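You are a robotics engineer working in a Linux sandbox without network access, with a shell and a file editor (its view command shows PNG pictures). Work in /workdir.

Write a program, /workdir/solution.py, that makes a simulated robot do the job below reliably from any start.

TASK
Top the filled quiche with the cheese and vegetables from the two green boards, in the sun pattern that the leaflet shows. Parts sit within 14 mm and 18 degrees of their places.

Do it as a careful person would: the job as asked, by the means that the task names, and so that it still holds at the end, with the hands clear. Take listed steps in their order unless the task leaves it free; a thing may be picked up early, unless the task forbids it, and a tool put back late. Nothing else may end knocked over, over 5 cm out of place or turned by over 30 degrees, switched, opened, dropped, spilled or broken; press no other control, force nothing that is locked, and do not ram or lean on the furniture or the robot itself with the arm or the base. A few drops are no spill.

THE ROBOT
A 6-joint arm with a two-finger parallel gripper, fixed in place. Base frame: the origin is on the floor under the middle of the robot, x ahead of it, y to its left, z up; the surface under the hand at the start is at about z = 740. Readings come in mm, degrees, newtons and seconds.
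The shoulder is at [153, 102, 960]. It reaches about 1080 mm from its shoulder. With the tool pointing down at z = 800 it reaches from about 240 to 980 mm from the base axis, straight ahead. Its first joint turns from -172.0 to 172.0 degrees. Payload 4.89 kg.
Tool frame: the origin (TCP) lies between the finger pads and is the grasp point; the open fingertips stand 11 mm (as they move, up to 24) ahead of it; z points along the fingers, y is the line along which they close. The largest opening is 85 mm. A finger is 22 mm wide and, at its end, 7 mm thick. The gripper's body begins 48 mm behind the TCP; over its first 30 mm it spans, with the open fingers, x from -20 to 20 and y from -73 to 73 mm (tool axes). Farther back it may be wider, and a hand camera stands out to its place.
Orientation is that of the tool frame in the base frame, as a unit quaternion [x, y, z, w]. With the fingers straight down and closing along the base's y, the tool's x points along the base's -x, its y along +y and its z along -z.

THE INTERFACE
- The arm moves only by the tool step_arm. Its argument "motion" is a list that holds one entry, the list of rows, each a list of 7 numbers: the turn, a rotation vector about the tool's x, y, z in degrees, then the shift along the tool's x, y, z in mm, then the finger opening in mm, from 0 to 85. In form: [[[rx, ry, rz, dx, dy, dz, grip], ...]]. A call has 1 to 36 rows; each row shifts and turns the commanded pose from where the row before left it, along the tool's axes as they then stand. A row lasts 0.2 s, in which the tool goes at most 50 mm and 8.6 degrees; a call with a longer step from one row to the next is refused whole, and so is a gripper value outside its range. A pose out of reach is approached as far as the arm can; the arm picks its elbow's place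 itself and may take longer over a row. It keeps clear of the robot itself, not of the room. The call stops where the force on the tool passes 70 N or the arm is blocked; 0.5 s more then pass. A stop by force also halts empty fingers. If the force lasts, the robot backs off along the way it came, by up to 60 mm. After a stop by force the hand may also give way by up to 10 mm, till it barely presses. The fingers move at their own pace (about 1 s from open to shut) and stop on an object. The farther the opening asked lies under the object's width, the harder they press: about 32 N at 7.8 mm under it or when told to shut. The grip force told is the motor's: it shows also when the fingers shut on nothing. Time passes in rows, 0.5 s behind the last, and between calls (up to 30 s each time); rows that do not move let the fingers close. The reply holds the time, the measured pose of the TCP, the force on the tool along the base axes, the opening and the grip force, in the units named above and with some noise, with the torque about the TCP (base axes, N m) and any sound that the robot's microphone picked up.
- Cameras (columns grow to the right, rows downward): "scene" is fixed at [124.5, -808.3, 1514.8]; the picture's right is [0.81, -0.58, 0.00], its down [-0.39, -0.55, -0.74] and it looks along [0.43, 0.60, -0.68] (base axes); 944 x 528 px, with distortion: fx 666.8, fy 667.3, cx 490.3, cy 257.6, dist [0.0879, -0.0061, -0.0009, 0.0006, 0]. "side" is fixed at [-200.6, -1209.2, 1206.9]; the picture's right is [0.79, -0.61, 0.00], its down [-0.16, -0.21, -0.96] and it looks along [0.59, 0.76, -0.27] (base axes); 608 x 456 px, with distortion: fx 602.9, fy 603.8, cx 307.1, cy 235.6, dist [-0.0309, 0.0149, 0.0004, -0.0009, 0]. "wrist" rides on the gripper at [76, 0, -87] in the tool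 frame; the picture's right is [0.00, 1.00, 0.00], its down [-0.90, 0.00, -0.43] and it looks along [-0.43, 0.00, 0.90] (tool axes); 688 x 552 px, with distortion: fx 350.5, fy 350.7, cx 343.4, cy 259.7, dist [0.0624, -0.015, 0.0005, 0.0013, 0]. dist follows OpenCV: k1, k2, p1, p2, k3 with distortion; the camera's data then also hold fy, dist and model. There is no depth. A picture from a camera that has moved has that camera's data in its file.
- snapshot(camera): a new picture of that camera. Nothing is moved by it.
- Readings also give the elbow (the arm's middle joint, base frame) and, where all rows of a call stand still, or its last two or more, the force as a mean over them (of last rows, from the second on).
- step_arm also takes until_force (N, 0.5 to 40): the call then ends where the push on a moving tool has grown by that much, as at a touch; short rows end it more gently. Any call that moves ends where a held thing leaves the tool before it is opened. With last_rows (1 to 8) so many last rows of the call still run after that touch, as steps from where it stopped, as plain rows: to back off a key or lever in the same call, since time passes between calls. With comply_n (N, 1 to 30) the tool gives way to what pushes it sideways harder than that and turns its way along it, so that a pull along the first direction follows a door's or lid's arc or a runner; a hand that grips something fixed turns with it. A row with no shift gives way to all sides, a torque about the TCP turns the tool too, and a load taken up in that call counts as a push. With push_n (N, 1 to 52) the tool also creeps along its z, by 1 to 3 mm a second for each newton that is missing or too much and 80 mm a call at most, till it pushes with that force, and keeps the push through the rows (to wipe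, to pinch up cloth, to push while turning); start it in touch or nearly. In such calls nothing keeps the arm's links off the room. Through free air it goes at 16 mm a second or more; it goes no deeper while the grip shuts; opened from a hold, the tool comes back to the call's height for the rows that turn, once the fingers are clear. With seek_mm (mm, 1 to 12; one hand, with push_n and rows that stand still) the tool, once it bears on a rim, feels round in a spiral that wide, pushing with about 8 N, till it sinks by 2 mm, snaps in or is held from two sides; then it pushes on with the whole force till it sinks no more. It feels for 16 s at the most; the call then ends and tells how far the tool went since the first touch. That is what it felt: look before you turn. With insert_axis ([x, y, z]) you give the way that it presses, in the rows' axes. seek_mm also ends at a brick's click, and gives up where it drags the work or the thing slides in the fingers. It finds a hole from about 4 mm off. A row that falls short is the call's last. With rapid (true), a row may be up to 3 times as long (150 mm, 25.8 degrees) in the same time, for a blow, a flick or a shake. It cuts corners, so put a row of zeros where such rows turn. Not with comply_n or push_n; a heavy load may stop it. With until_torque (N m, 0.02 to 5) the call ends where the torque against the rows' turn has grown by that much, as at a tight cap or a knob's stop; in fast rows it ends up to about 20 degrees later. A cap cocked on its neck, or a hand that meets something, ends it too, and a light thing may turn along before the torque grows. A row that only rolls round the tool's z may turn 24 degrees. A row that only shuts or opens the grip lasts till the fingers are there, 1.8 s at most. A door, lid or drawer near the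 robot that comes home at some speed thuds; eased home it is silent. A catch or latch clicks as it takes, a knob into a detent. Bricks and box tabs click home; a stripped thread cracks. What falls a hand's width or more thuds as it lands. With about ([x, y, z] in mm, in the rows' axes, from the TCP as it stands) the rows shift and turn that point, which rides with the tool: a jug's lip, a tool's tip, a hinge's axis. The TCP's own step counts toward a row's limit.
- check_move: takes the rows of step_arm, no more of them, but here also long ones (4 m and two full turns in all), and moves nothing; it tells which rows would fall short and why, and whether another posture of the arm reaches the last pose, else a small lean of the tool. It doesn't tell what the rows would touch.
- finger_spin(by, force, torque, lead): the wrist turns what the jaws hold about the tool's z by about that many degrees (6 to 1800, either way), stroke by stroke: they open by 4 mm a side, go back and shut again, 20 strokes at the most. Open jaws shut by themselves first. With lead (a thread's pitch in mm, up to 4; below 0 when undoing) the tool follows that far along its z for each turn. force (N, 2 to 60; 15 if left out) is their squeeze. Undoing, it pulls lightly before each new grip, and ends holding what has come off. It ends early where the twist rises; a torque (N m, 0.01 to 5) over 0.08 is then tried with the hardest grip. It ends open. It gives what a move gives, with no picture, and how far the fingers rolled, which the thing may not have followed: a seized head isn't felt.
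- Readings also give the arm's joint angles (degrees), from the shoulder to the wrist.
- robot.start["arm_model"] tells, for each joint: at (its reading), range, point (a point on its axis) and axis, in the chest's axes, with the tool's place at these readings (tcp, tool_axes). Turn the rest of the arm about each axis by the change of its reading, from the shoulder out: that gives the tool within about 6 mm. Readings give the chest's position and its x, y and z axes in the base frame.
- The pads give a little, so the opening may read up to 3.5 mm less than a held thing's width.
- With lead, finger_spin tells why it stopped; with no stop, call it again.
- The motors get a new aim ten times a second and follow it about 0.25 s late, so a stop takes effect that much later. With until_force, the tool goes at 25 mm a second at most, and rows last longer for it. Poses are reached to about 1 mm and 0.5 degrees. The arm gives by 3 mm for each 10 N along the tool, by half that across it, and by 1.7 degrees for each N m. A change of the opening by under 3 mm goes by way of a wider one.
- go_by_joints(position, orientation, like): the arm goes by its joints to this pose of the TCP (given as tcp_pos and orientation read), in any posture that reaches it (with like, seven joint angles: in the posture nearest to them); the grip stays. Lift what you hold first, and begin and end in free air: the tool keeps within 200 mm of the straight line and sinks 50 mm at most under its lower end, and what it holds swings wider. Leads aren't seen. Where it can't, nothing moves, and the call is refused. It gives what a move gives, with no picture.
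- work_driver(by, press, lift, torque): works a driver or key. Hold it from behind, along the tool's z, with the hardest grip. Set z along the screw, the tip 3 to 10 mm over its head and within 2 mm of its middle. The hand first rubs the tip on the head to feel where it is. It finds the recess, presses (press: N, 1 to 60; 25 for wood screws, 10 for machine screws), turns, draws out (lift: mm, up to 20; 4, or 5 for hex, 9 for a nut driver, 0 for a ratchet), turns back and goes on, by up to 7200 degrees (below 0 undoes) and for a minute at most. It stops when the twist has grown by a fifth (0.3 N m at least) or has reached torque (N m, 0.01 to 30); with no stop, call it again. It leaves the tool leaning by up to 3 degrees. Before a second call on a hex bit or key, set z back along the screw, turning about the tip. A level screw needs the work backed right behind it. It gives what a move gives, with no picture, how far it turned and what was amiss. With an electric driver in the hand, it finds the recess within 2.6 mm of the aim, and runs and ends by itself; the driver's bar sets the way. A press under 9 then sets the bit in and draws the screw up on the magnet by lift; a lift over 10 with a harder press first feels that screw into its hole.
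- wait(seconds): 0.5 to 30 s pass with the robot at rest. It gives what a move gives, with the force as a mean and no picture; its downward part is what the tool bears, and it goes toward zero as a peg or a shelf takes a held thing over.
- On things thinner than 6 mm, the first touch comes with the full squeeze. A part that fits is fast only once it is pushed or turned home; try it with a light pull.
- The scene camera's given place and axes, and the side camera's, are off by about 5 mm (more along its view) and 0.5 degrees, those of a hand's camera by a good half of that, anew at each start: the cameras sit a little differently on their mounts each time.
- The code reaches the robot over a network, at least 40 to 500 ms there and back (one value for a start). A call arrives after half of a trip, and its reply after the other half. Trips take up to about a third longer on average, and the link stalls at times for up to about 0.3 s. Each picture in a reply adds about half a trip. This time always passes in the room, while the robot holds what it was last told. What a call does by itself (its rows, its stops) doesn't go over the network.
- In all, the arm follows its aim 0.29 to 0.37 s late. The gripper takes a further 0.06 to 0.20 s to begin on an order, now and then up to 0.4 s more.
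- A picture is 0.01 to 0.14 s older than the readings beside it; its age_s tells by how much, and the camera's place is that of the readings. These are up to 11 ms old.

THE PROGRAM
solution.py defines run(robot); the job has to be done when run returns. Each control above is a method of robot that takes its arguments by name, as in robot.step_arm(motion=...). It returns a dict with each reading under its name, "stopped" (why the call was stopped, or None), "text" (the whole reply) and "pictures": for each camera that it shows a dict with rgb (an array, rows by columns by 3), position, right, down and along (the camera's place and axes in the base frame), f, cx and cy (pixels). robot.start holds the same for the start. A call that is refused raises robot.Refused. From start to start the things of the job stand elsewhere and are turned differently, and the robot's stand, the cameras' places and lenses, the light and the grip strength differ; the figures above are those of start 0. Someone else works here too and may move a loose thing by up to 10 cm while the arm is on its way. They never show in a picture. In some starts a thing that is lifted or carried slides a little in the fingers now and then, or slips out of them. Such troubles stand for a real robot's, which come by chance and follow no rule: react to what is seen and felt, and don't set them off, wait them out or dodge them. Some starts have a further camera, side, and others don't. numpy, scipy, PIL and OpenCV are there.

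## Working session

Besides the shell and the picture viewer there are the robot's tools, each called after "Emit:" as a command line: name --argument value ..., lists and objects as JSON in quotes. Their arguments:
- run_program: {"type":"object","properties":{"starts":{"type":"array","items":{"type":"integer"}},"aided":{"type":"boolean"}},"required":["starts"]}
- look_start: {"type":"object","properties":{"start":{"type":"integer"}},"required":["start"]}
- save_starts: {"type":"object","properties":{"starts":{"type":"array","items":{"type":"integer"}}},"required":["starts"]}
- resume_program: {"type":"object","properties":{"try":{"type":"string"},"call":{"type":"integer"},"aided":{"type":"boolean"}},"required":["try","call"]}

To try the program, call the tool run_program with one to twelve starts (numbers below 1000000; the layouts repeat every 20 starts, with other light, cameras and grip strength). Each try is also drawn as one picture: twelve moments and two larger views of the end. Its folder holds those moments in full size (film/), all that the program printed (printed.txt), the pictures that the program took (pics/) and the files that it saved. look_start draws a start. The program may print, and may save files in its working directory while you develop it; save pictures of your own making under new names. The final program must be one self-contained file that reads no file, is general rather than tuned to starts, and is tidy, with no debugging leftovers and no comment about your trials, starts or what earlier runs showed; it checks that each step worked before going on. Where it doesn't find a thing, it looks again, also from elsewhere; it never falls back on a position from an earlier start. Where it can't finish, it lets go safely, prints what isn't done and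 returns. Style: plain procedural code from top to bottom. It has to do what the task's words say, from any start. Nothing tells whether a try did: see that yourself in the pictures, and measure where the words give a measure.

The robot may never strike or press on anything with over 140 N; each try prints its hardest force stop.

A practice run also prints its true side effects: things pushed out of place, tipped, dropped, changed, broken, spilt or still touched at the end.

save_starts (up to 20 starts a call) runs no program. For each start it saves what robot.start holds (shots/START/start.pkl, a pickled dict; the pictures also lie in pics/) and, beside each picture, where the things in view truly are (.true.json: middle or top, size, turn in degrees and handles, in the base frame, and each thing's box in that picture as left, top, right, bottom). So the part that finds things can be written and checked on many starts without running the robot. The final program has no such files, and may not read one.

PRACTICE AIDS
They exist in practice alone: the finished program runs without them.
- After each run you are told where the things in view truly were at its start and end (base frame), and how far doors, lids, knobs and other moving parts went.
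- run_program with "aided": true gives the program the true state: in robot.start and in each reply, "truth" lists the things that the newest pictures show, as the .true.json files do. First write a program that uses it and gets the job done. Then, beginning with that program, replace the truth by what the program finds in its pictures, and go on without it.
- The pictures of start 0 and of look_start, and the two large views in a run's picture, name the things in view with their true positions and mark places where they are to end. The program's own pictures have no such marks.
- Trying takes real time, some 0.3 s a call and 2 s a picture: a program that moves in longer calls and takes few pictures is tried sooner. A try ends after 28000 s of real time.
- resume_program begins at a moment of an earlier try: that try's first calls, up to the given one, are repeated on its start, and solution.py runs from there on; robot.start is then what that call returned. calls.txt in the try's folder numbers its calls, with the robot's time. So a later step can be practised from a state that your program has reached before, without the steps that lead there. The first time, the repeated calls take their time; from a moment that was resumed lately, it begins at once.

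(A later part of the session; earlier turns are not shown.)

View /workdir/v/a.png

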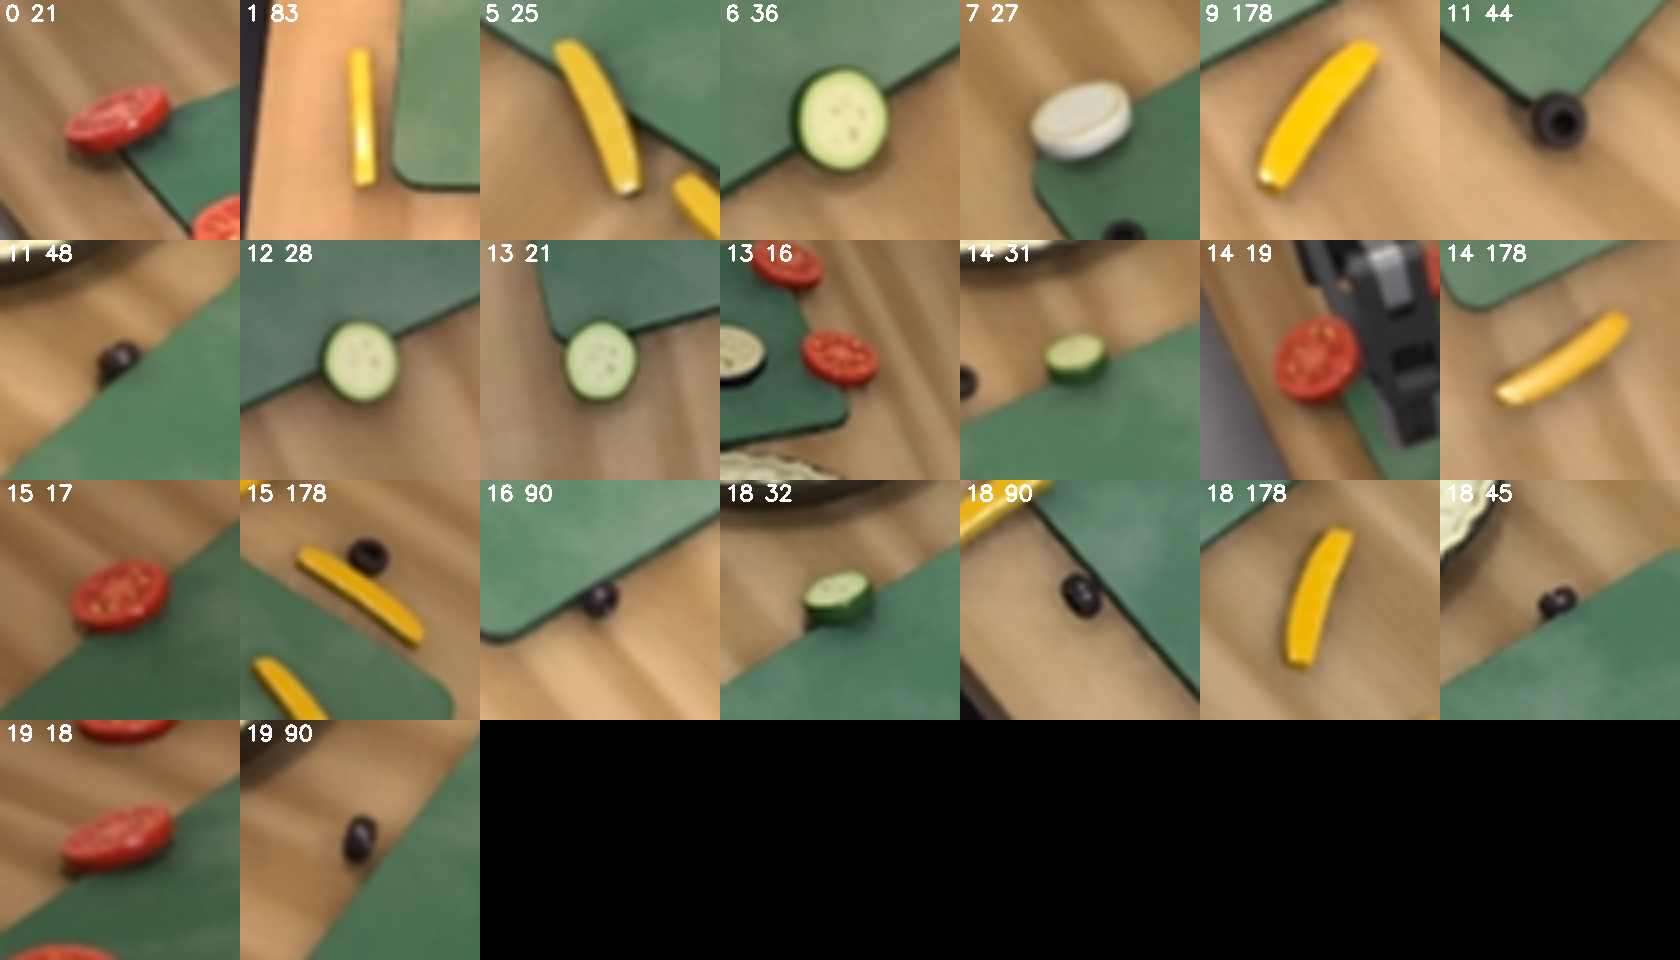

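Emit:
look_start --start 18

```text
clock: 0.0
tcp_pos: [532.2, -120.4, 1041.1]
orientation: [0.0, 1.0, 0.0, 0.0]
force: [-0.6, 0.4, -1.0]
ft_torque: [-0.01, -0.01, 0.0]
opening: 85.3
finger_force: 0.0
joint angles: [-30.3, -1.4, 0.0, 106.4, 105.1, 90.0, -30.3]
elbow: [55.4, 12.2, 1383.2]
chest position: [0.0, -0.0, 959.9]
chest axes: [[1.0, 0.0004, 0.0], [-0.0004, 1.0, 0.0], [0.0, 0.0, 1.0]]
pictures: runs/002_start18/pics/000_scene.png, runs/002_start18/pics/000_wrist.png, runs/002_start18/pics/000_side.png
```

View /workdir/runs/002_start18/pics/000_scene.png

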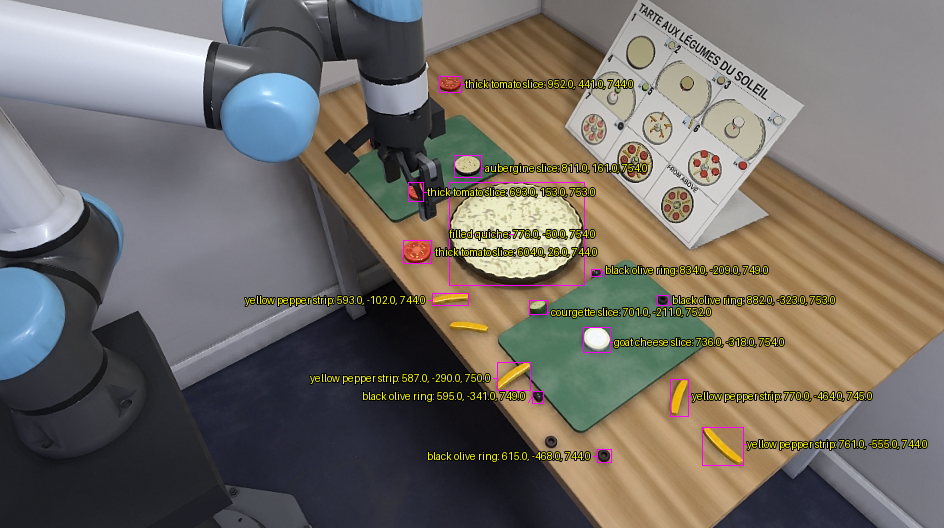

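```bash
cd /workdir; ls -R runs; python3 -c "
import cv2,numpy as np
ims=[cv2.resize(cv2.imread(f'shots/{i}/pics/000_wrist.png'),None,fx=0.55,fy=0.55,interpolation=cv2.INTER_AREA) for i in range(20)]
cv2.imwrite('v/a.png',np.vstack([np.hstack(ims[k:k+5]) for k in range(0,20,5)]))
"
```

```text
runs:
002_start18

runs/002_start18:
pics

runs/002_start18/pics:
000_scene.json
000_scene.png
000_side.json
000_side.png
000_wrist.json
000_wrist.png
```

View /workdir/v/a.png

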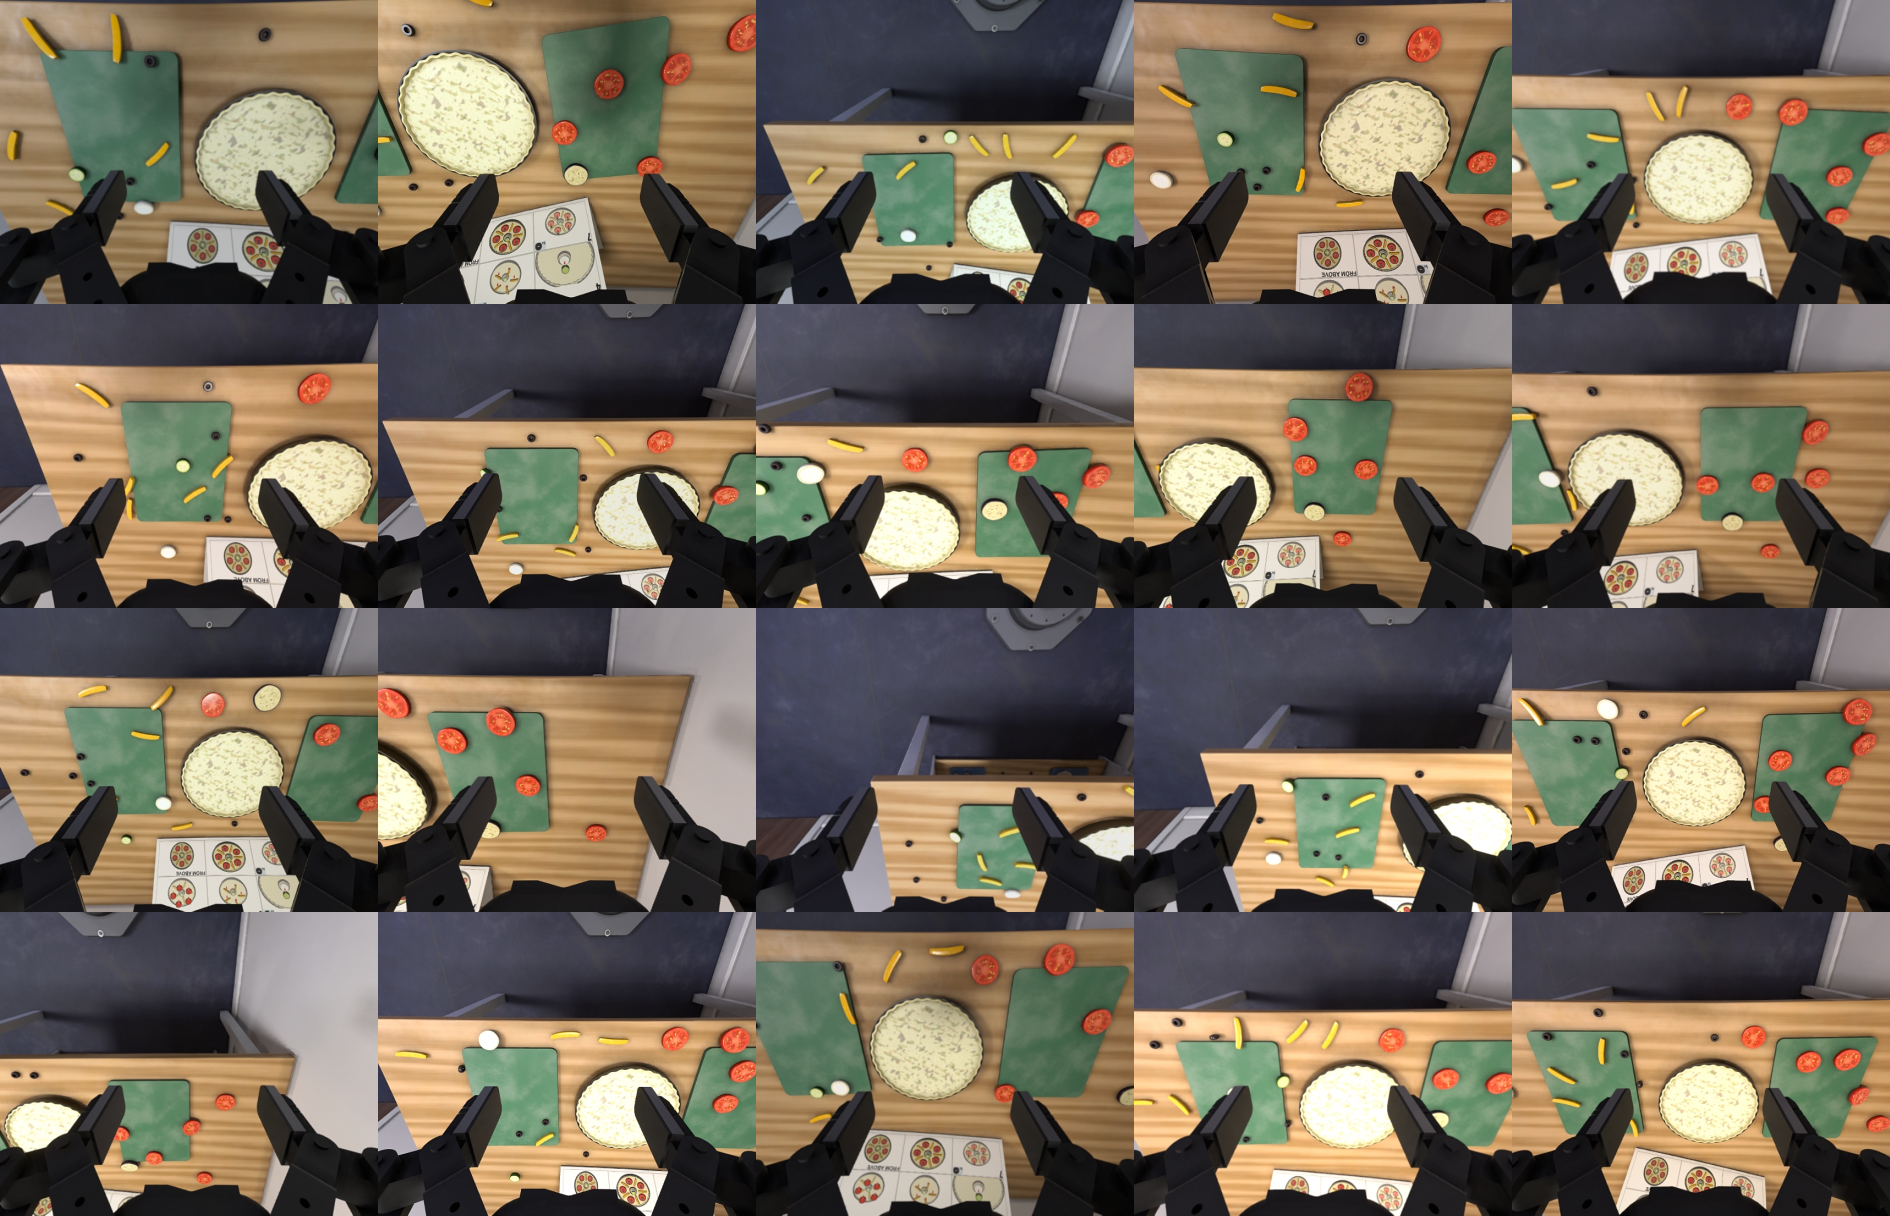

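```bash
cd /workdir; mkdir -p dev; cat > dev/lib0.py <<'EOF'
import numpy as np, cv2, pickle, time
from scipy.spatial.transform import Rotation as Rot
class S: pass
def pose(r): return np.array(r['tcp_pos'],float), Rot.from_quat(r['orientation']).as_matrix()
def down(yaw=0,pitch=0):
    return Rot.from_euler('z',yaw,degrees=True).as_matrix()@np.diag([-1.,1,-1])@Rot.from_euler('y',pitch,degrees=True).as_matrix()
def rows_to(p0,R0,p1,R1,g,step=40,rstep=8):
    rv=Rot.from_matrix(R0.T@R1).as_rotvec()
    n=int(max(1,np.ceil(np.linalg.norm(p1-p0)/step),np.ceil(np.degrees(np.linalg.norm(rv))/rstep)))
    rows=[]
    for i in range(n):
        R=R0@Rot.from_rotvec(rv*i/n).as_matrix()
        rows.append([*map(float,np.degrees(rv)/n),*map(float,R.T@(p1-p0)/n),float(g)])
    return rows
def go(robot,p,R,g,step=40,**k):
    p0,R0=pose(S.r)
    rows=rows_to(p0,R0,np.array(p,float),R,g,step)
    for i in range(0,len(rows),36):
        t=time.time()
        S.r=robot.step_arm(motion=[rows[i:i+36]],**k)
        print('go',np.round(p,1),S.r['tcp_pos'],S.r['orientation'],S.r['stopped'],S.r['opening'],S.r['force'],S.r['clock'],list(S.r['pictures']),round(time.time()-t,2))
    return S.r
def snap(robot,name,cam='wrist'):
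    r=robot.snapshot(camera=cam)
    pickle.dump(dict(pic=dict(r['pictures'][cam]),tcp=S.r['tcp_pos'],q=S.r['orientation'],opening=S.r['opening'],truth=r.get('truth')),open(name+'.pkl','wb'))
    cv2.imwrite(name+'.png',r['pictures'][cam]['rgb'][:,:,::-1])
    return r
def hit(c,uv,z):
    K=np.array([[c['f'],0,c['cx']],[0,c['fy'],c['cy']],[0,0,1]])
    n=cv2.undistortPoints(np.array(uv,float).reshape(-1,1,2),K,np.array(c['dist'],float)).reshape(-1,2)
    d=n[:,:1]*c['right']+n[:,1:]*c['down']+c['along']
    return c['position']+d*((z-c['position'][2])/d[:,2:])
EOF
python3 - <<'EOF'
import sys; sys.path.insert(0,'dev')
from lib0 import *
s=pickle.load(open('shots/0/start.pkl','rb'))
print(hit(s['pictures']['scene'],[(651,260),(731,222)],740))
print(hit(s['pictures']['wrist'],[(310,405),(480,408)],740))
# triangulate top corners
def ray(c,uv):
    p=hit(c,[uv],0)[0]; d=p-c['position']; return c['position'],d/np.linalg.norm(d)
def tri(rs):
    A=sum(np.eye(3)-np.outer(d,d) for p,d in rs); b=sum((np.eye(3)-np.outer(d,d))@p for p,d in rs); return np.linalg.solve(A,b)
print(tri([ray(s['pictures']['scene'],(756,96)),ray(s['pictures']['side'],(467,160))]))
print(tri([ray(s['pictures']['scene'],(583,1)),ray(s['pictures']['side'],(356,141))]))
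EOF
```

```text
[[ 831.86769097 -284.98557958  740.        ]
 [1020.28900648 -295.67387537  740.        ]]
[[ 821.98160205 -290.80618627  740.        ]
 [ 824.9272905   -71.73098996  740.        ]]
[ 997.39989259 -285.98719695  993.6786898 ]
[1012.18691232  132.6708941  1000.85450609]
```

```bash
cd /workdir; cat dev/lib0.py > solution.py; cat >> solution.py <<'EOF'
def run(robot):
    S.r=robot.start
    n=np.array([-0.83,0,0.557]); up=np.array([0.557,0,0.83])
    R=down(0,-31)
    print(R)
    def view(y,s,d,name):
        cam=np.array([828,y,740])+up*s+n*d
        go(robot,cam-R@np.array([76,0,-87]),R,85)
        snap(robot,name)
    view(-80,130,330,'all')
    view(-215,45,175,'above')
    view(-80,45,175,'final')
    view(55,45,175,'s7')
    view(-80,135,175,'s5')
    view(-215,135,175,'s6')
    view(55,135,175,'s4')
    view(-80,130,330,'all2')
    go(robot,[560,-400,900],down(),85)
    for g in [85,70,60,50,40,30,20,10,0]:
        go(robot,[560,-400,790],down(),g)
        S.r=robot.step_arm(motion=[[[0,0,0,0,0,0,g]]*2])
        snap(robot,'open%d'%g)
        go(robot,[560,-400,750],down(),g,step=2,until_force=3)
        S.r=robot.wait(seconds=0.5)
        print('TOUCH',g,S.r['opening'],S.r['tcp_pos'],S.r['force'])
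    print(S.r['text'])
    go(robot,[560,-400,900],down(),85)
EOF
```

```text
(no output)
```

Emit:
run_program --starts '[0]' --aided true

```text
start 0: the program ran to its end; ended at 79 s after 63 calls; force stops 0; side effects: none; picture: runs/003_start0/film.png
truly, at the start (base frame, mm): filled quiche middle [637.0, -112.0, 754.0], turned -86.0 degrees; aubergine slice middle [626.0, 123.0, 754.0], turned -61.0 degrees; goat cheese slice middle [770.0, -348.0, 750.0], turned -102.0 degrees; courgette slice middle [677.0, -469.0, 754.0], turned 171.0 degrees; thick tomato slice middle [604.0, 358.0, 744.0], turned 149.0 degrees; yellow pepper strip middle [442.0, -354.0, 750.0], turned 177.0 degrees; black olive ring middle [802.0, -408.0, 744.0], turned 95.0 degrees; thick tomato slice middle [463.0, 274.0, 753.0], turned -73.0 degrees; yellow pepper strip middle [635.0, -307.0, 753.0], turned 137.0 degrees; black olive ring middle [436.0, -135.0, 744.0], turned -40.0 degrees; thick tomato slice middle [604.0, 216.0, 753.0], turned 10.0 degrees; yellow pepper strip middle [444.0, -466.0, 751.0], turned 35.0 degrees; black olive ring middle [470.0, -308.0, 753.0], turned 35.0 degrees; thick tomato slice middle [474.0, 155.0, 753.0], turned 48.0 degrees; yellow pepper strip middle [618.0, -577.0, 744.0], turned -25.0 degrees; black olive ring middle [714.0, -409.0, 753.0], turned -128.0 degrees
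truly, at the end (base frame, mm): filled quiche middle [637.0, -112.0, 754.0], turned -86.0 degrees; aubergine slice middle [626.0, 123.0, 754.0], turned -61.0 degrees; goat cheese slice middle [771.0, -348.0, 750.0], turned -102.0 degrees; courgette slice middle [677.0, -469.0, 754.0], turned 171.0 degrees; thick tomato slice middle [604.0, 358.0, 744.0], turned 149.0 degrees; yellow pepper strip middle [441.0, -354.0, 750.0], turned 179.0 degrees; black olive ring middle [802.0, -408.0, 744.0], turned 95.0 degrees; thick tomato slice middle [463.0, 274.0, 753.0], turned -73.0 degrees; yellow pepper strip middle [635.0, -307.0, 753.0], turned 137.0 degrees; black olive ring middle [436.0, -135.0, 744.0], turned -40.0 degrees; thick tomato slice middle [604.0, 216.0, 753.0], turned 10.0 degrees; yellow pepper strip middle [443.0, -466.0, 750.0], turned 34.0 degrees; black olive ring middle [470.0, -308.0, 753.0], turned 35.0 degrees; thick tomato slice middle [474.0, 155.0, 753.0], turned 48.0 degrees; yellow pepper strip middle [618.0, -577.0, 744.0], turned -25.0 degrees; black olive ring middle [714.0, -409.0, 753.0], turned -128.0 degrees
 [0.5, 0.3, -0.3] 47.2 [] 1.29
go [ 560 -400  750] [560.0, -400.0, 771.2] [-0.001, 1.0, 0.0, -0.001] stopped in row 12: the force on the tool changed by as much as was asked; the commanded pose now lies on the row's line, as far along as the tool got 40.3 [0.6, 1.2, 0.4] 51.3 [] 2.56
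TOUCH 40 40.3 [560.0, -400.0, 771.2] [0.6, -0.4, -0.5]
go [ 560 -400  790] [559.9, -399.7, 790.0] [-0.001, 1.0, -0.003, 0.003] None 30.6 [-0.6, 0.1, 0.0] 53.8 [] 1.57
go [ 560 -400  750] [559.8, -400.1, 772.4] [0.003, 1.0, 0.0, -0.001] stopped in row 11: the force on the tool changed by as much as was asked; the commanded pose now lies on the row's line, as far along as the tool got 30.6 [-0.7, -0.4, 0.2] 57.9 [] 2.32
TOUCH 30 30.6 [559.8, -400.2, 772.4] [0.3, -0.3, 0.2]
go [ 560 -400  790] [560.0, -399.9, 789.8] [-0.002, 1.0, 0.0, 0.0] None 20.3 [-0.6, -0.7, 0.6] 59.9 [] 1.29
go [ 560 -400  750] [560.4, -399.6, 773.0] [-0.001, 1.0, 0.0, -0.001] stopped in row 11: the force on the tool changed by as much as was asked; the commanded pose now lies on the row's line, as far along as the tool got 20.3 [-0.2, 0.2, 0.3] 63.8 [] 3.02
TOUCH 20 20.3 [560.4, -399.7, 773.0] [-0.2, 0.1, 0.0]
go [ 560 -400  790] [560.1, -400.2, 789.9] [0.003, 1.0, 0.003, 0.003] None 10.5 [-0.1, 0.1, 0.3] 66.3 [] 1.67
go [ 560 -400  750] [560.1, -400.3, 773.1] [-0.001, 1.0, 0.0, 0.0] stopped in row 11: the force on the tool changed by as much as was asked; the commanded pose now lies on the row's line, as far along as the tool got 10.5 [-0.6, -0.6, 0.1] 70.3 [] 3.24
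TOUCH 10 10.5 [560.2, -400.3, 773.1] [-0.8, 0.0, 0.2]
go [ 560 -400  790] [559.3, -399.7, 789.9] [-0.001, 1.0, 0.0, 0.0] None 0.1 [-0.3, 0.4, 0.1] 72.8 [] 1.68
go [ 560 -400  750] [559.6, -399.5, 772.8] [-0.002, 1.0, 0.0, 0.0] stopped in row 11: the force on the tool changed by as much as was asked; the commanded pose now lies on the row's line, as far along as the tool got 0.1 [-1.1, -0.1, -0.1] 76.8 [] 3.16
TOUCH 0 0.1 [559.6, -399.6, 772.8] [0.3, 0.5, 0.1]
clock: 77.9
tcp_pos: [559.6, -399.6, 772.8]
orientation: [-0.002, 1.0, 0.0, 0.0]
force: [0.3, 0.5, 0.1]
mean force: [-0.2, 0.19, 0.12]
ft_torque: [0.02, 0.03, 0.01]
opening: 0.1
finger_force: 23.2
joint angles: [-50.7, 37.0, 0.0, 99.5, 136.5, 90.0, -50.9]
elbow: [228.0, -195.6, 1295.6]
chest position: [0.1, 0.0, 960.1]
chest axes: [[1.0, 0.0, 0.0], [0.0, 1.0, 0.0], [0.0, 0.0, 1.0]]
go [ 560 -400  900] [559.2, -399.4, 900.1] [0.002, 1.0, -0.002, 0.0] None 85.1 [-0.4, 0.8, -0.3] 79.3 [] 1.81
```

```bash
cd /workdir; ls runs/003_start0 runs/003_start0/pics; grep -E "TOUCH" runs/003_start0/printed.txt; head -14 runs/003_start0/printed.txt; python3 -c "
import cv2,numpy as np
ims=[cv2.imread(f'runs/003_start0/{n}.png') for n in ['all','above','final','s7','s5','s6']]
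cv2.imwrite('v/a.png',np.vstack([np.hstack([i[::-1,::-1] for i in ims[k:k+3]]) for k in range(0,6,3)]))
"
```

```text
runs/003_start0:
above.pkl
above.png
all.pkl
all.png
all2.pkl
all2.png
calls.txt
film
film.png
final.pkl
final.png
open0.pkl
open0.png
open10.pkl
open10.png
open20.pkl
open20.png
open30.pkl
open30.png
open40.pkl
open40.png
open50.pkl
open50.png
open60.pkl
open60.png
open70.pkl
open70.png
open85.pkl
open85.png
pics
printed.txt
s4.pkl
s4.png
s5.pkl
s5.png
s6.pkl
s6.png
s7.pkl
s7.png
solution.py

runs/003_start0/pics:
000_scene.json
000_scene.png
000_side.json
000_side.png
000_wrist.json
000_wrist.png
002_wrist.json
002_wrist.png
004_wrist.json
004_wrist.png
007_wrist.json
007_wrist.png
009_wrist.json
009_wrist.png
011_wrist.json
011_wrist.png
013_wrist.json
013_wrist.png
016_wrist.json
016_wrist.png
018_wrist.json
018_wrist.png
023_wrist.json
023_wrist.png
029_wrist.json
029_wrist.png
035_wrist.json
035_wrist.png
041_wrist.json
041_wrist.png
047_wrist.json
047_wrist.png
053_wrist.json
053_wrist.png
059_wrist.json
059_wrist.png
065_wrist.json
065_wrist.png
071_wrist.json
071_wrist.png
TOUCH 85 84.8 [559.8, -399.6, 759.8] [0.7, 0.1, 0.2]
TOUCH 70 70.4 [559.5, -400.2, 765.1] [-0.8, -1.5, 0.1]
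TOUCH 60 60.4 [560.6, -399.5, 767.7] [-0.3, 0.0, 0.0]
TOUCH 50 50.6 [559.9, -400.4, 769.8] [0.2, 0.5, 0.8]
TOUCH 40 40.3 [560.0, -400.0, 771.2] [0.6, -0.4, -0.5]
TOUCH 30 30.6 [559.8, -400.2, 772.4] [0.3, -0.3, 0.2]
TOUCH 20 20.3 [560.4, -399.7, 773.0] [-0.2, 0.1, 0.0]
TOUCH 10 10.5 [560.2, -400.3, 773.1] [-0.8, 0.0, 0.2]
TOUCH 0 0.1 [559.6, -399.6, 772.8] [0.3, 0.5, 0.1]
[[-0.8571673   0.          0.51503807]
 [ 0.          1.          0.        ]
 [-0.51503807  0.         -0.8571673 ]]
go [736.5 -80.  996.3] [735.0, -79.4, 996.1] [-0.001, 0.964, 0.002, 0.266] None 84.8 [0.1, -0.7, -0.4] 2.2 [] 1.63
go [ 817.8 -215.   839.4] [819.1, -215.9, 841.1] [0.002, 0.964, -0.001, 0.267] None 84.8 [-0.3, -1.2, 0.2] 4.2 [] 1.52
go [817.8 -80.  839.4] [817.2, -79.8, 838.6] [-0.001, 0.963, -0.001, 0.269] None 84.8 [0.0, -0.1, -0.5] 5.9 [] 1.22
go [817.8  55.  839.4] [817.8, 54.9, 839.3] [-0.001, 0.963, -0.001, 0.268] None 84.8 [-0.1, 0.3, 0.0] 7.5 [] 1.03
go [867.9 -80.  914.1] [867.0, -80.0, 913.9] [-0.001, 0.964, 0.002, 0.266] None 84.8 [0.9, -0.8, 0.7] 9.3 [] 1.46
go [ 867.9 -215.   914.1] [868.6, -216.6, 912.9] [0.003, 0.963, -0.001, 0.269] None 84.8 [-0.4, -0.3, -0.1] 10.9 [] 1.11
go [867.9  55.  914.1] [866.8, 55.2, 913.5] [0.0, 0.964, 0.0, 0.266] None 84.8 [0.1, 1.3, 0.0] 13.1 [] 1.84
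go [736.5 -80.  996.3] [737.4, -79.1, 996.7] [-0.001, 0.964, 0.002, 0.267] None 84.8 [0.9, 0.3, -0.6] 15.1 [] 1.49
go [ 560 -400  900] [559.3, -401.1, 902.5] [-0.001, 1.0, 0.0, 0.002] None 84.8 [-0.1, 0.4, -0.1] 18.0 [] 1.95
go [ 560 -400  790] [559.2, -400.8, 790.2] [0.004, 1.0, 0.0, -0.001] None 84.8 [-0.2, -1.0, 0.1] 19.2 [] 1.89
go [ 560 -400  750] [559.7, -399.6, 759.8] [-0.001, 1.0, 0.0, -0.001] stopped in row 18: the force on the tool changed by as much as was asked; the commanded pose now lies on the row's line, as far along as the tool got 84.8 [-0.1, -0.3, 1.5] 24.6 [] 3.79
```

View /workdir/v/a.png

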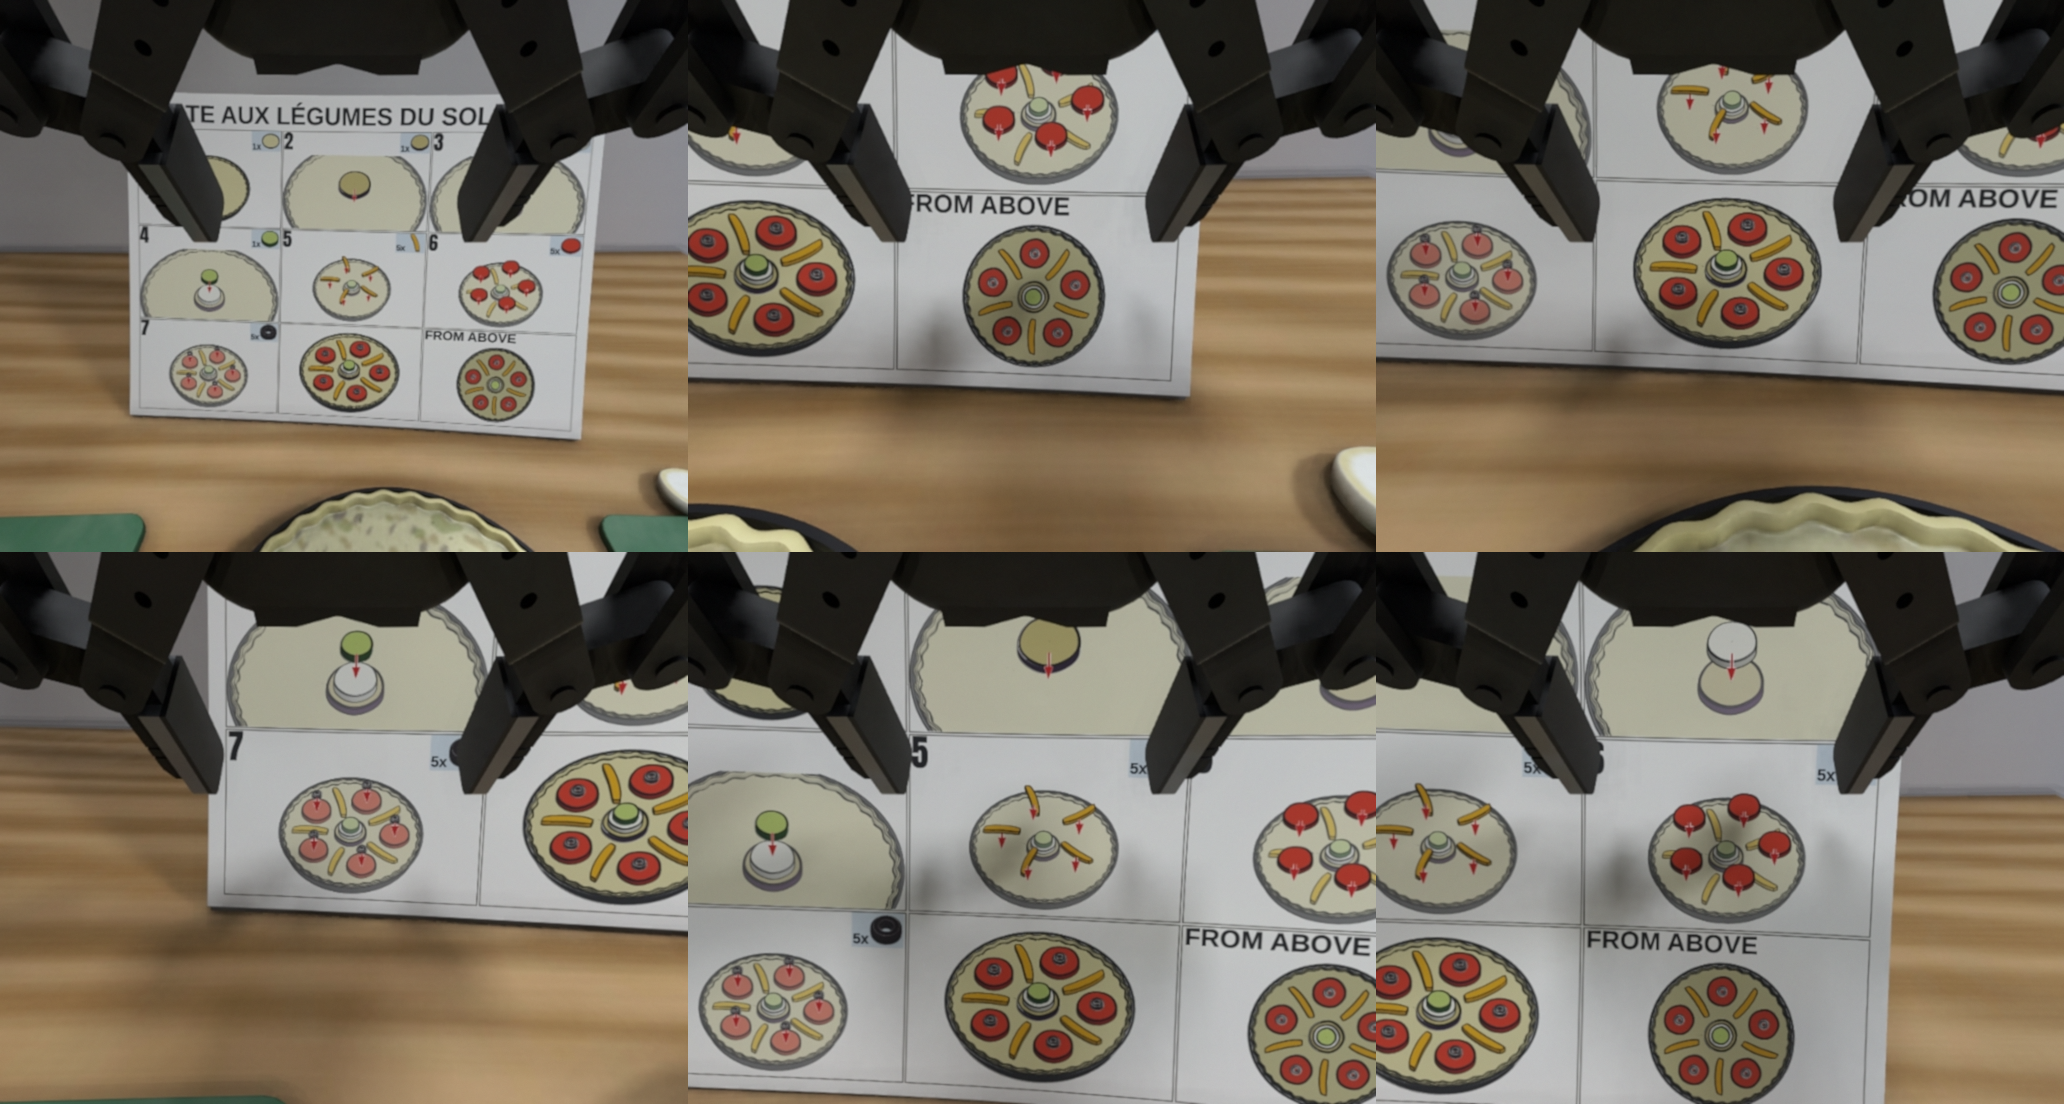

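```bash
cd /workdir; cat > dev/leaf.py <<'EOF'
import sys; sys.path.insert(0,'dev')
from lib0 import *
d=pickle.load(open('runs/003_start0/above.pkl','rb'));c=d['pic']
K=np.array([[c['f'],0,c['cx']],[0,c['fy'],c['cy']],[0,0,1]])
im=c['rgb'][:,:,::-1]
und=cv2.undistort(im,K,np.array(c['dist']))
# plane
yaw=np.radians(4); t=np.radians(33.5)
def rect(yaw,t):
    ex=np.array([np.sin(yaw),-np.cos(yaw),0]); h=np.array([np.cos(yaw),np.sin(yaw),0]); up=h*np.sin(t)+np.array([0,0,np.cos(t)])
    o=np.array([826,-290,742.])
    g=np.mgrid[0:1000,0:1400][::-1]/8.
    P=o+(g[0][...,None]-160)*ex+(115-g[1][...,None])*up-c['position']
    X=np.stack([P@c['right'],P@c['down'],P@c['along']],-1).reshape(-1,3)
    uv=cv2.projectPoints(X,np.zeros(3),np.zeros(3),K,np.array(c['dist']))[0].reshape(1000,1400,2).astype(np.float32)
    return cv2.remap(im,uv[...,0],uv[...,1],cv2.INTER_CUBIC)
r=rect(yaw,t)
g=r.astype(int)
red=((g[...,2]>1.8*g[...,1])&(g[...,2]>60)).astype(np.uint8)
from scipy import ndimage as ni
red=ni.binary_fill_holes(red)
L,n=ni.label(red)
dark=(g.max(-1)<60)
L2,n2=ni.label(ni.binary_fill_holes(dark))
best=None
for i in range(1,n2+1):
    m=(L2==i).astype(np.uint8)
    if m.sum()>50000:
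        e=cv2.fitEllipse(max(cv2.findContours(m,0,1)[0],key=len)); print('dish',e)
        if abs(e[1][0]-e[1][1])<40 and 500<e[0][0]<900: best=e
C=np.array(best[0]); sc=250/np.mean(best[1])
for nm,mask in [('tom',red),('pep',ni.binary_opening((g[...,2]>1.15*g[...,1])&(g[...,1]>2.0*g[...,0])&(g[...,2]<1.6*g[...,1]),iterations=2))]:
    L,n=ni.label(mask)
    for i in range(1,n+1):
        yy,xx=np.nonzero(L==i)
        if len(yy)<1000: continue
        p=np.c_[xx-C[0],C[1]-yy]*sc; m=p.mean(0)
        if np.hypot(*m)>120: continue
        w,v=np.linalg.eigh(np.cov(p.T)); u=m/np.hypot(*m)
        print(nm,np.hypot(*m).round(1),np.degrees(np.arctan2(m[1],m[0])).round(1),'size',(4*np.sqrt(w)).round(1),'axis',np.degrees(np.arctan2(v[1,1],v[0,1])).round(1)%180,(p@u).min().round(1),(p@u).max().round(1))
x,y=C.astype(int)
cv2.imwrite('v/a.png',cv2.resize(np.clip(r[y-350:y+350,x-350:x+350]*1.6,0,255).astype(np.uint8),None,fx=1.3,fy=1.3))
EOF
python3 dev/leaf.py
```

```text
Traceback (most recent call last):
  File "/workdir/dev/leaf.py", line 31, in <module>
    C=np.array(best[0]); sc=250/np.mean(best[1])
               ~~~~^^^
TypeError: 'NoneType' object is not subscriptable
```

View /workdir/v/a.png

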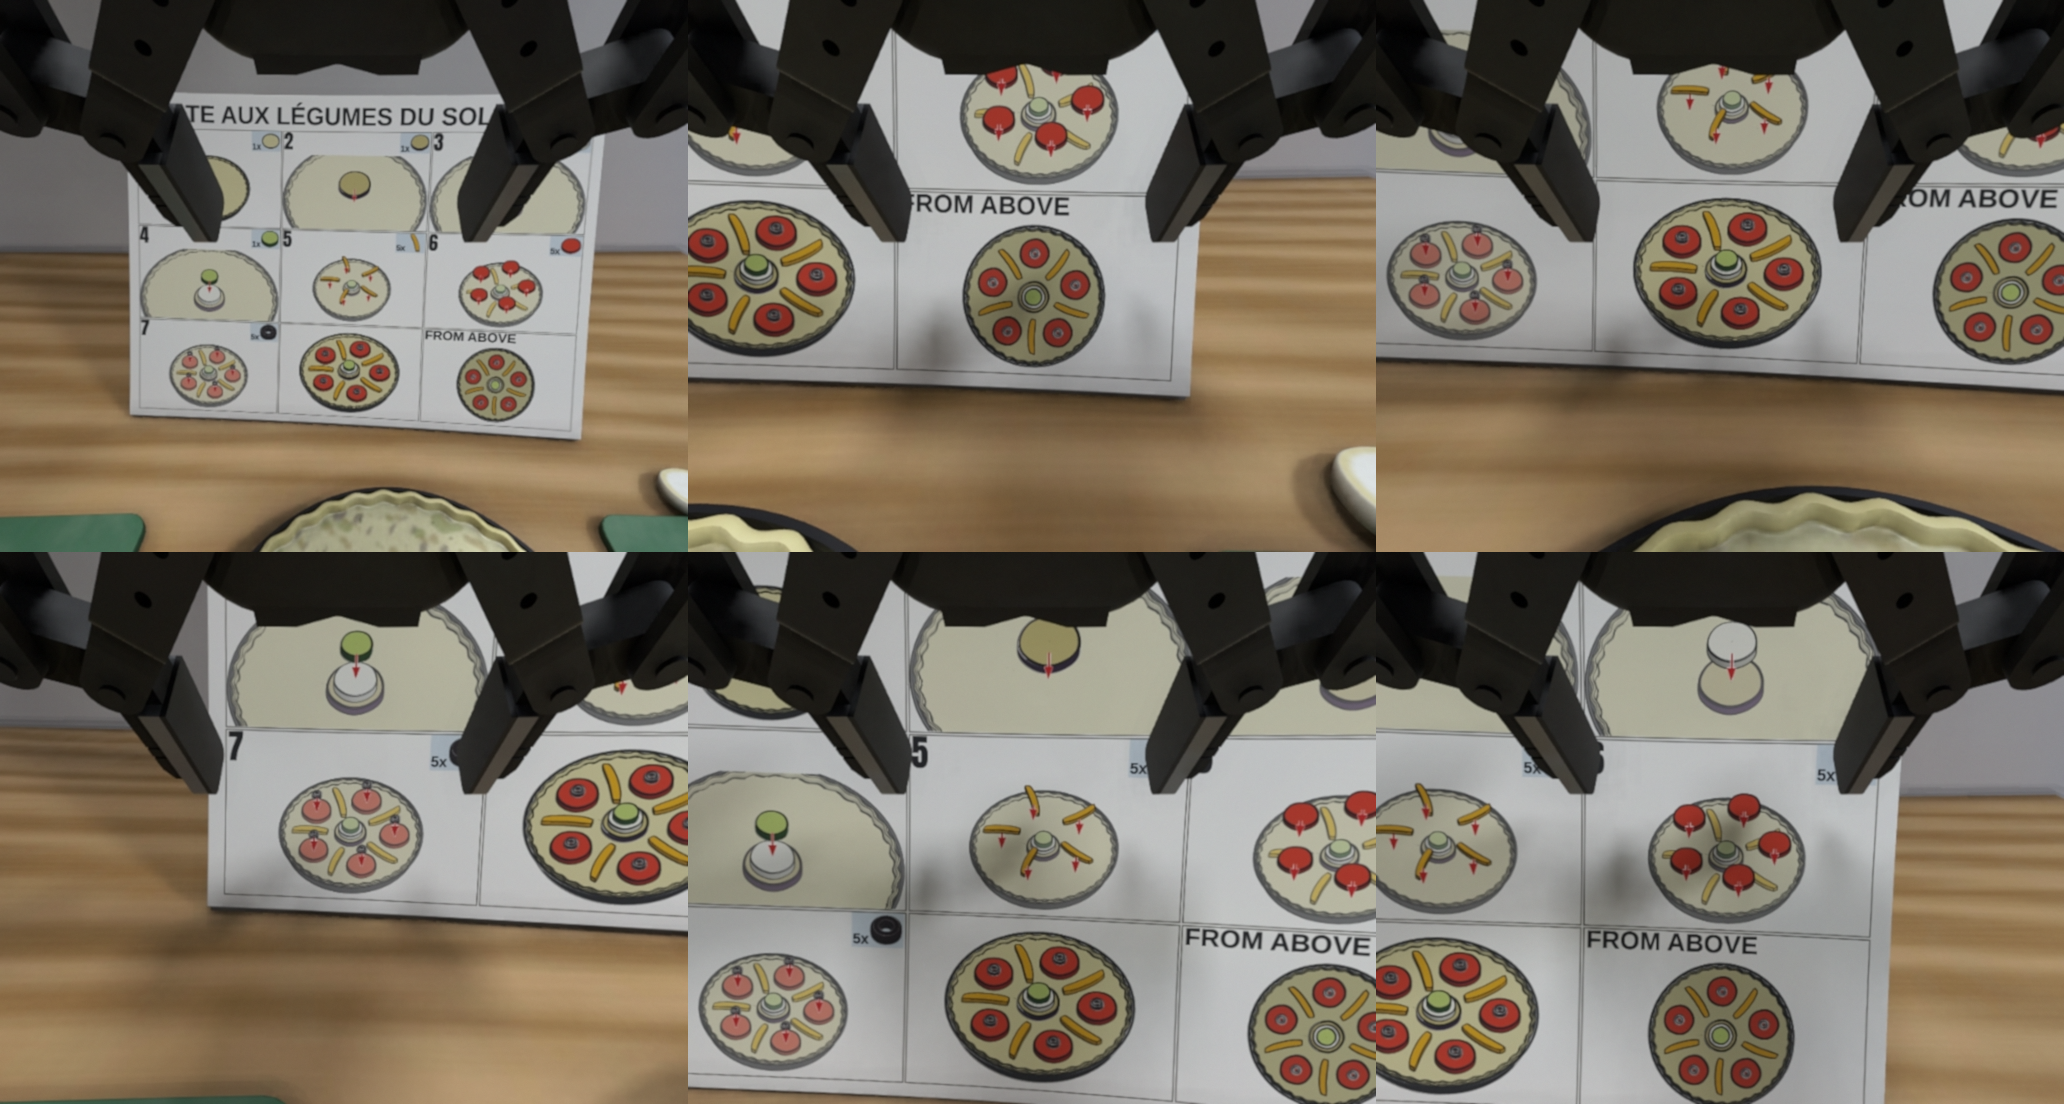

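```bash
cd /workdir; sed -i 's/dark=(g.max(-1)<60)/cv2.imwrite("v\/r.png",r);dark=(g[...,0]<0.62*cv2.GaussianBlur(cv2.dilate(r[...,0],np.ones((101,101))),(0,0),20))/; s/L2,n2=ni.label(ni.binary_fill_holes(dark))/L2,n2=ni.label(ni.binary_opening(ni.binary_fill_holes(ni.binary_opening(g[...,0]<75,iterations=2)),iterations=20))/; s/500<e\[0\]\[0\]<900/300<e[0][0]<1100/' dev/leaf.py; python3 dev/leaf.py
```

```text
dish ((144.39376831054688, 140.25912475585938), (242.5337677001953, 362.1927490234375), 147.3477020263672)
dish ((1286.529541015625, 171.7343292236328), (231.68270874023438, 375.25299072265625), 17.912111282348633)
dish ((717.488037109375, 545.95263671875), (530.7005615234375, 535.5021362304688), 123.87198638916016)
dish ((382.85333251953125, 926.8424072265625), (136.29611206054688, 1754.293212890625), 93.510986328125)
tom 77.3 87.6 size [48.5 50. ] axis 46.2 52.9 102.0
tom 78.6 158.8 size [47.6 48.3] axis 62.2 54.8 102.4
tom 76.4 13.8 size [49.  50.7] axis 27.19999999999999 51.0 101.6
tom 78.0 -131.1 size [46.2 47.8] axis 129.4 54.9 101.1
tom 76.9 -59.4 size [48.4 49.2] axis 173.6 52.6 101.5
pep 71.5 123.3 size [12.2 63.7] axis 122.2 43.0 100.9
pep 69.7 50.3 size [11.9 65.9] axis 50.0 39.6 100.2
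pep 71.3 -166.8 size [12.1 63.3] axis 13.699999999999989 42.5 101.2
pep 69.9 -23.7 size [12.4 65.3] axis 158.2 40.2 100.1
pep 70.6 -96.4 size [11.8 63.1] axis 86.1 41.7 99.9
```

View /workdir/v/a.png

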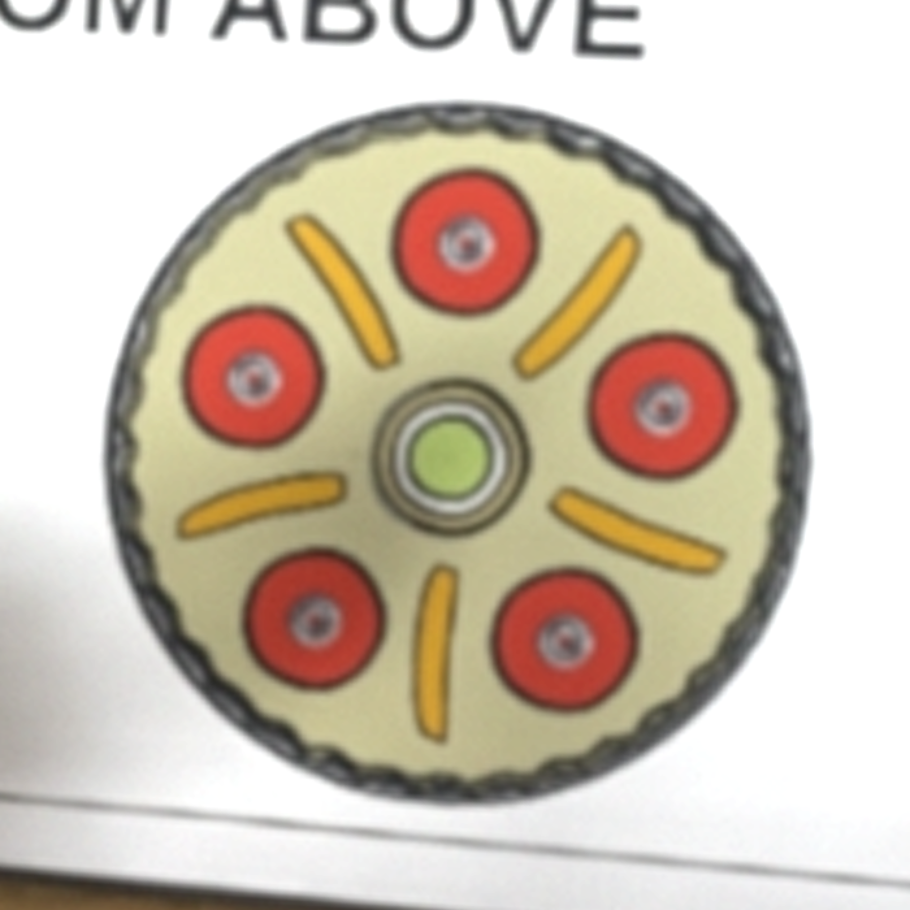

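```bash
cd /workdir; cat > dev/a.py <<'EOF'
import sys; sys.path.insert(0,'dev')
from lib0 import *
import json,glob
for i in range(20):
    s=pickle.load(open(f'shots/{i}/start.pkl','rb'))
    T={}
    for f in glob.glob(f'shots/{i}/pics/*.true.json'):
        for t in json.load(open(f))['things']: T[(t['name'],tuple(t['centre']))]=t
    far=[(t['name'].split()[-2],t['centre'][:2],round(np.hypot(t['centre'][0]-60,t['centre'][1])),round((t['yaw']-np.degrees(np.arctan2(t['centre'][1],t['centre'][0]-60))+90)%180-90)) for t in T.values() if np.hypot(t['centre'][0]-60,t['centre'][1])>900]
    p,R=pose(s);c=s['pictures']['wrist']
    print(i,far)
    if i<6: print('     ',(R.T@(c['position']-p)).round(1),(R.T@c['along']).round(3),c['cx'],c['cy'],c['dist'],c['rgb'].shape)
EOF
python3 dev/a.py; python3 -c "
import cv2,numpy as np
ims=[cv2.imread(f'runs/003_start0/open{n}.png') for n in [85,60,30,0]]
cv2.imwrite('v/a.png',cv2.resize(np.hstack(ims),None,fx=.6,fy=.6,interpolation=cv2.INTER_AREA))"
```

```text
0 []
      [ 76.9  -0.5 -86.1] [-0.431 -0.001  0.902] 343.4 259.7 [ 0.0624 -0.015   0.0005  0.0013  0.    ] (552, 688, 3)
1 [('cheese', [909.0, -398.0], 938, 49), ('olive', [853.0, -545.0], 962, -55)]
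      [ 76.    0.8 -86.2] [-0.43  -0.     0.903] 343.4 259.7 [ 0.0624 -0.015   0.0005  0.0013  0.    ] (552, 688, 3)
2 [('olive', [920.0, -289.0], 907, -8)]
      [ 76.6  -0.9 -86.3] [-0.43   0.     0.903] 343.4 259.7 [ 0.0624 -0.015   0.0005  0.0013  0.    ] (552, 688, 3)
3 []
      [ 75.9  -0.2 -86.3] [-0.431 -0.001  0.902] 343.4 259.7 [ 0.0624 -0.015   0.0005  0.0013  0.    ] (552, 688, 3)
4 [('courgette', [1016.0, -305.0], 1003, -3)]
      [ 76.8  -0.5 -86.3] [-0.43   0.     0.903] 343.4 259.7 [ 0.0624 -0.015   0.0005  0.0013  0.    ] (552, 688, 3)
5 [('cheese', [969.0, -354.0], 975, -17)]
      [ 77.   -0.6 -86.4] [-0.432  0.     0.902] 343.4 259.7 [ 0.0624 -0.015   0.0005  0.0013  0.    ] (552, 688, 3)
6 [('cheese', [965.0, -448.0], 1010, -4), ('pepper', [857.0, -574.0], 982, -18)]
7 [('pepper', [1023.0, -427.0], 1053, 79), ('olive', [905.0, -350.0], 915, 41), ('tomato', [907.0, 343.0], 914, -55), ('pepper', [844.0, -569.0], 969, 25)]
8 [('courgette', [774.0, -581.0], 921, 43), ('pepper', [900.0, -588.0], 1025, -9), ('pepper', [996.0, -382.0], 1011, 61), ('tomato', [944.0, 197.0], 906, -10), ('olive', [826.0, -523.0], 928, -26)]
9 [('tomato', [973.0, 360.0], 981, -2), ('pepper', [948.0, -339.0], 951, 77)]
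10 []
11 []
12 [('aubergine', [863.0, 501.0], 946, -88), ('olive', [823.0, -488.0], 906, -11), ('tomato', [971.0, 407.0], 998, -50), ('olive', [912.0, -411.0], 946, 14)]
13 [('cheese', [868.0, -445.0], 922, -52), ('pepper', [968.0, -300.0], 956, 74)]
14 [('aubergine', [976.0, 225.0], 943, 41), ('pepper', [870.0, -472.0], 937, 29)]
15 [('pepper', [1035.0, -214.0], 998, -39), ('pepper', [925.0, -265.0], 905, -78), ('pepper', [961.0, -197.0], 922, 3), ('tomato', [991.0, 473.0], 1044, -65)]
16 [('courgette', [946.0, -354.0], 954, 17), ('tomato', [916.0, 469.0], 976, 62), ('pepper', [831.0, -539.0], 941, -80)]
17 []
18 [('tomato', [952.0, 441.0], 995, 86)]
19 [('pepper', [908.0, -480.0], 974, -52)]
```

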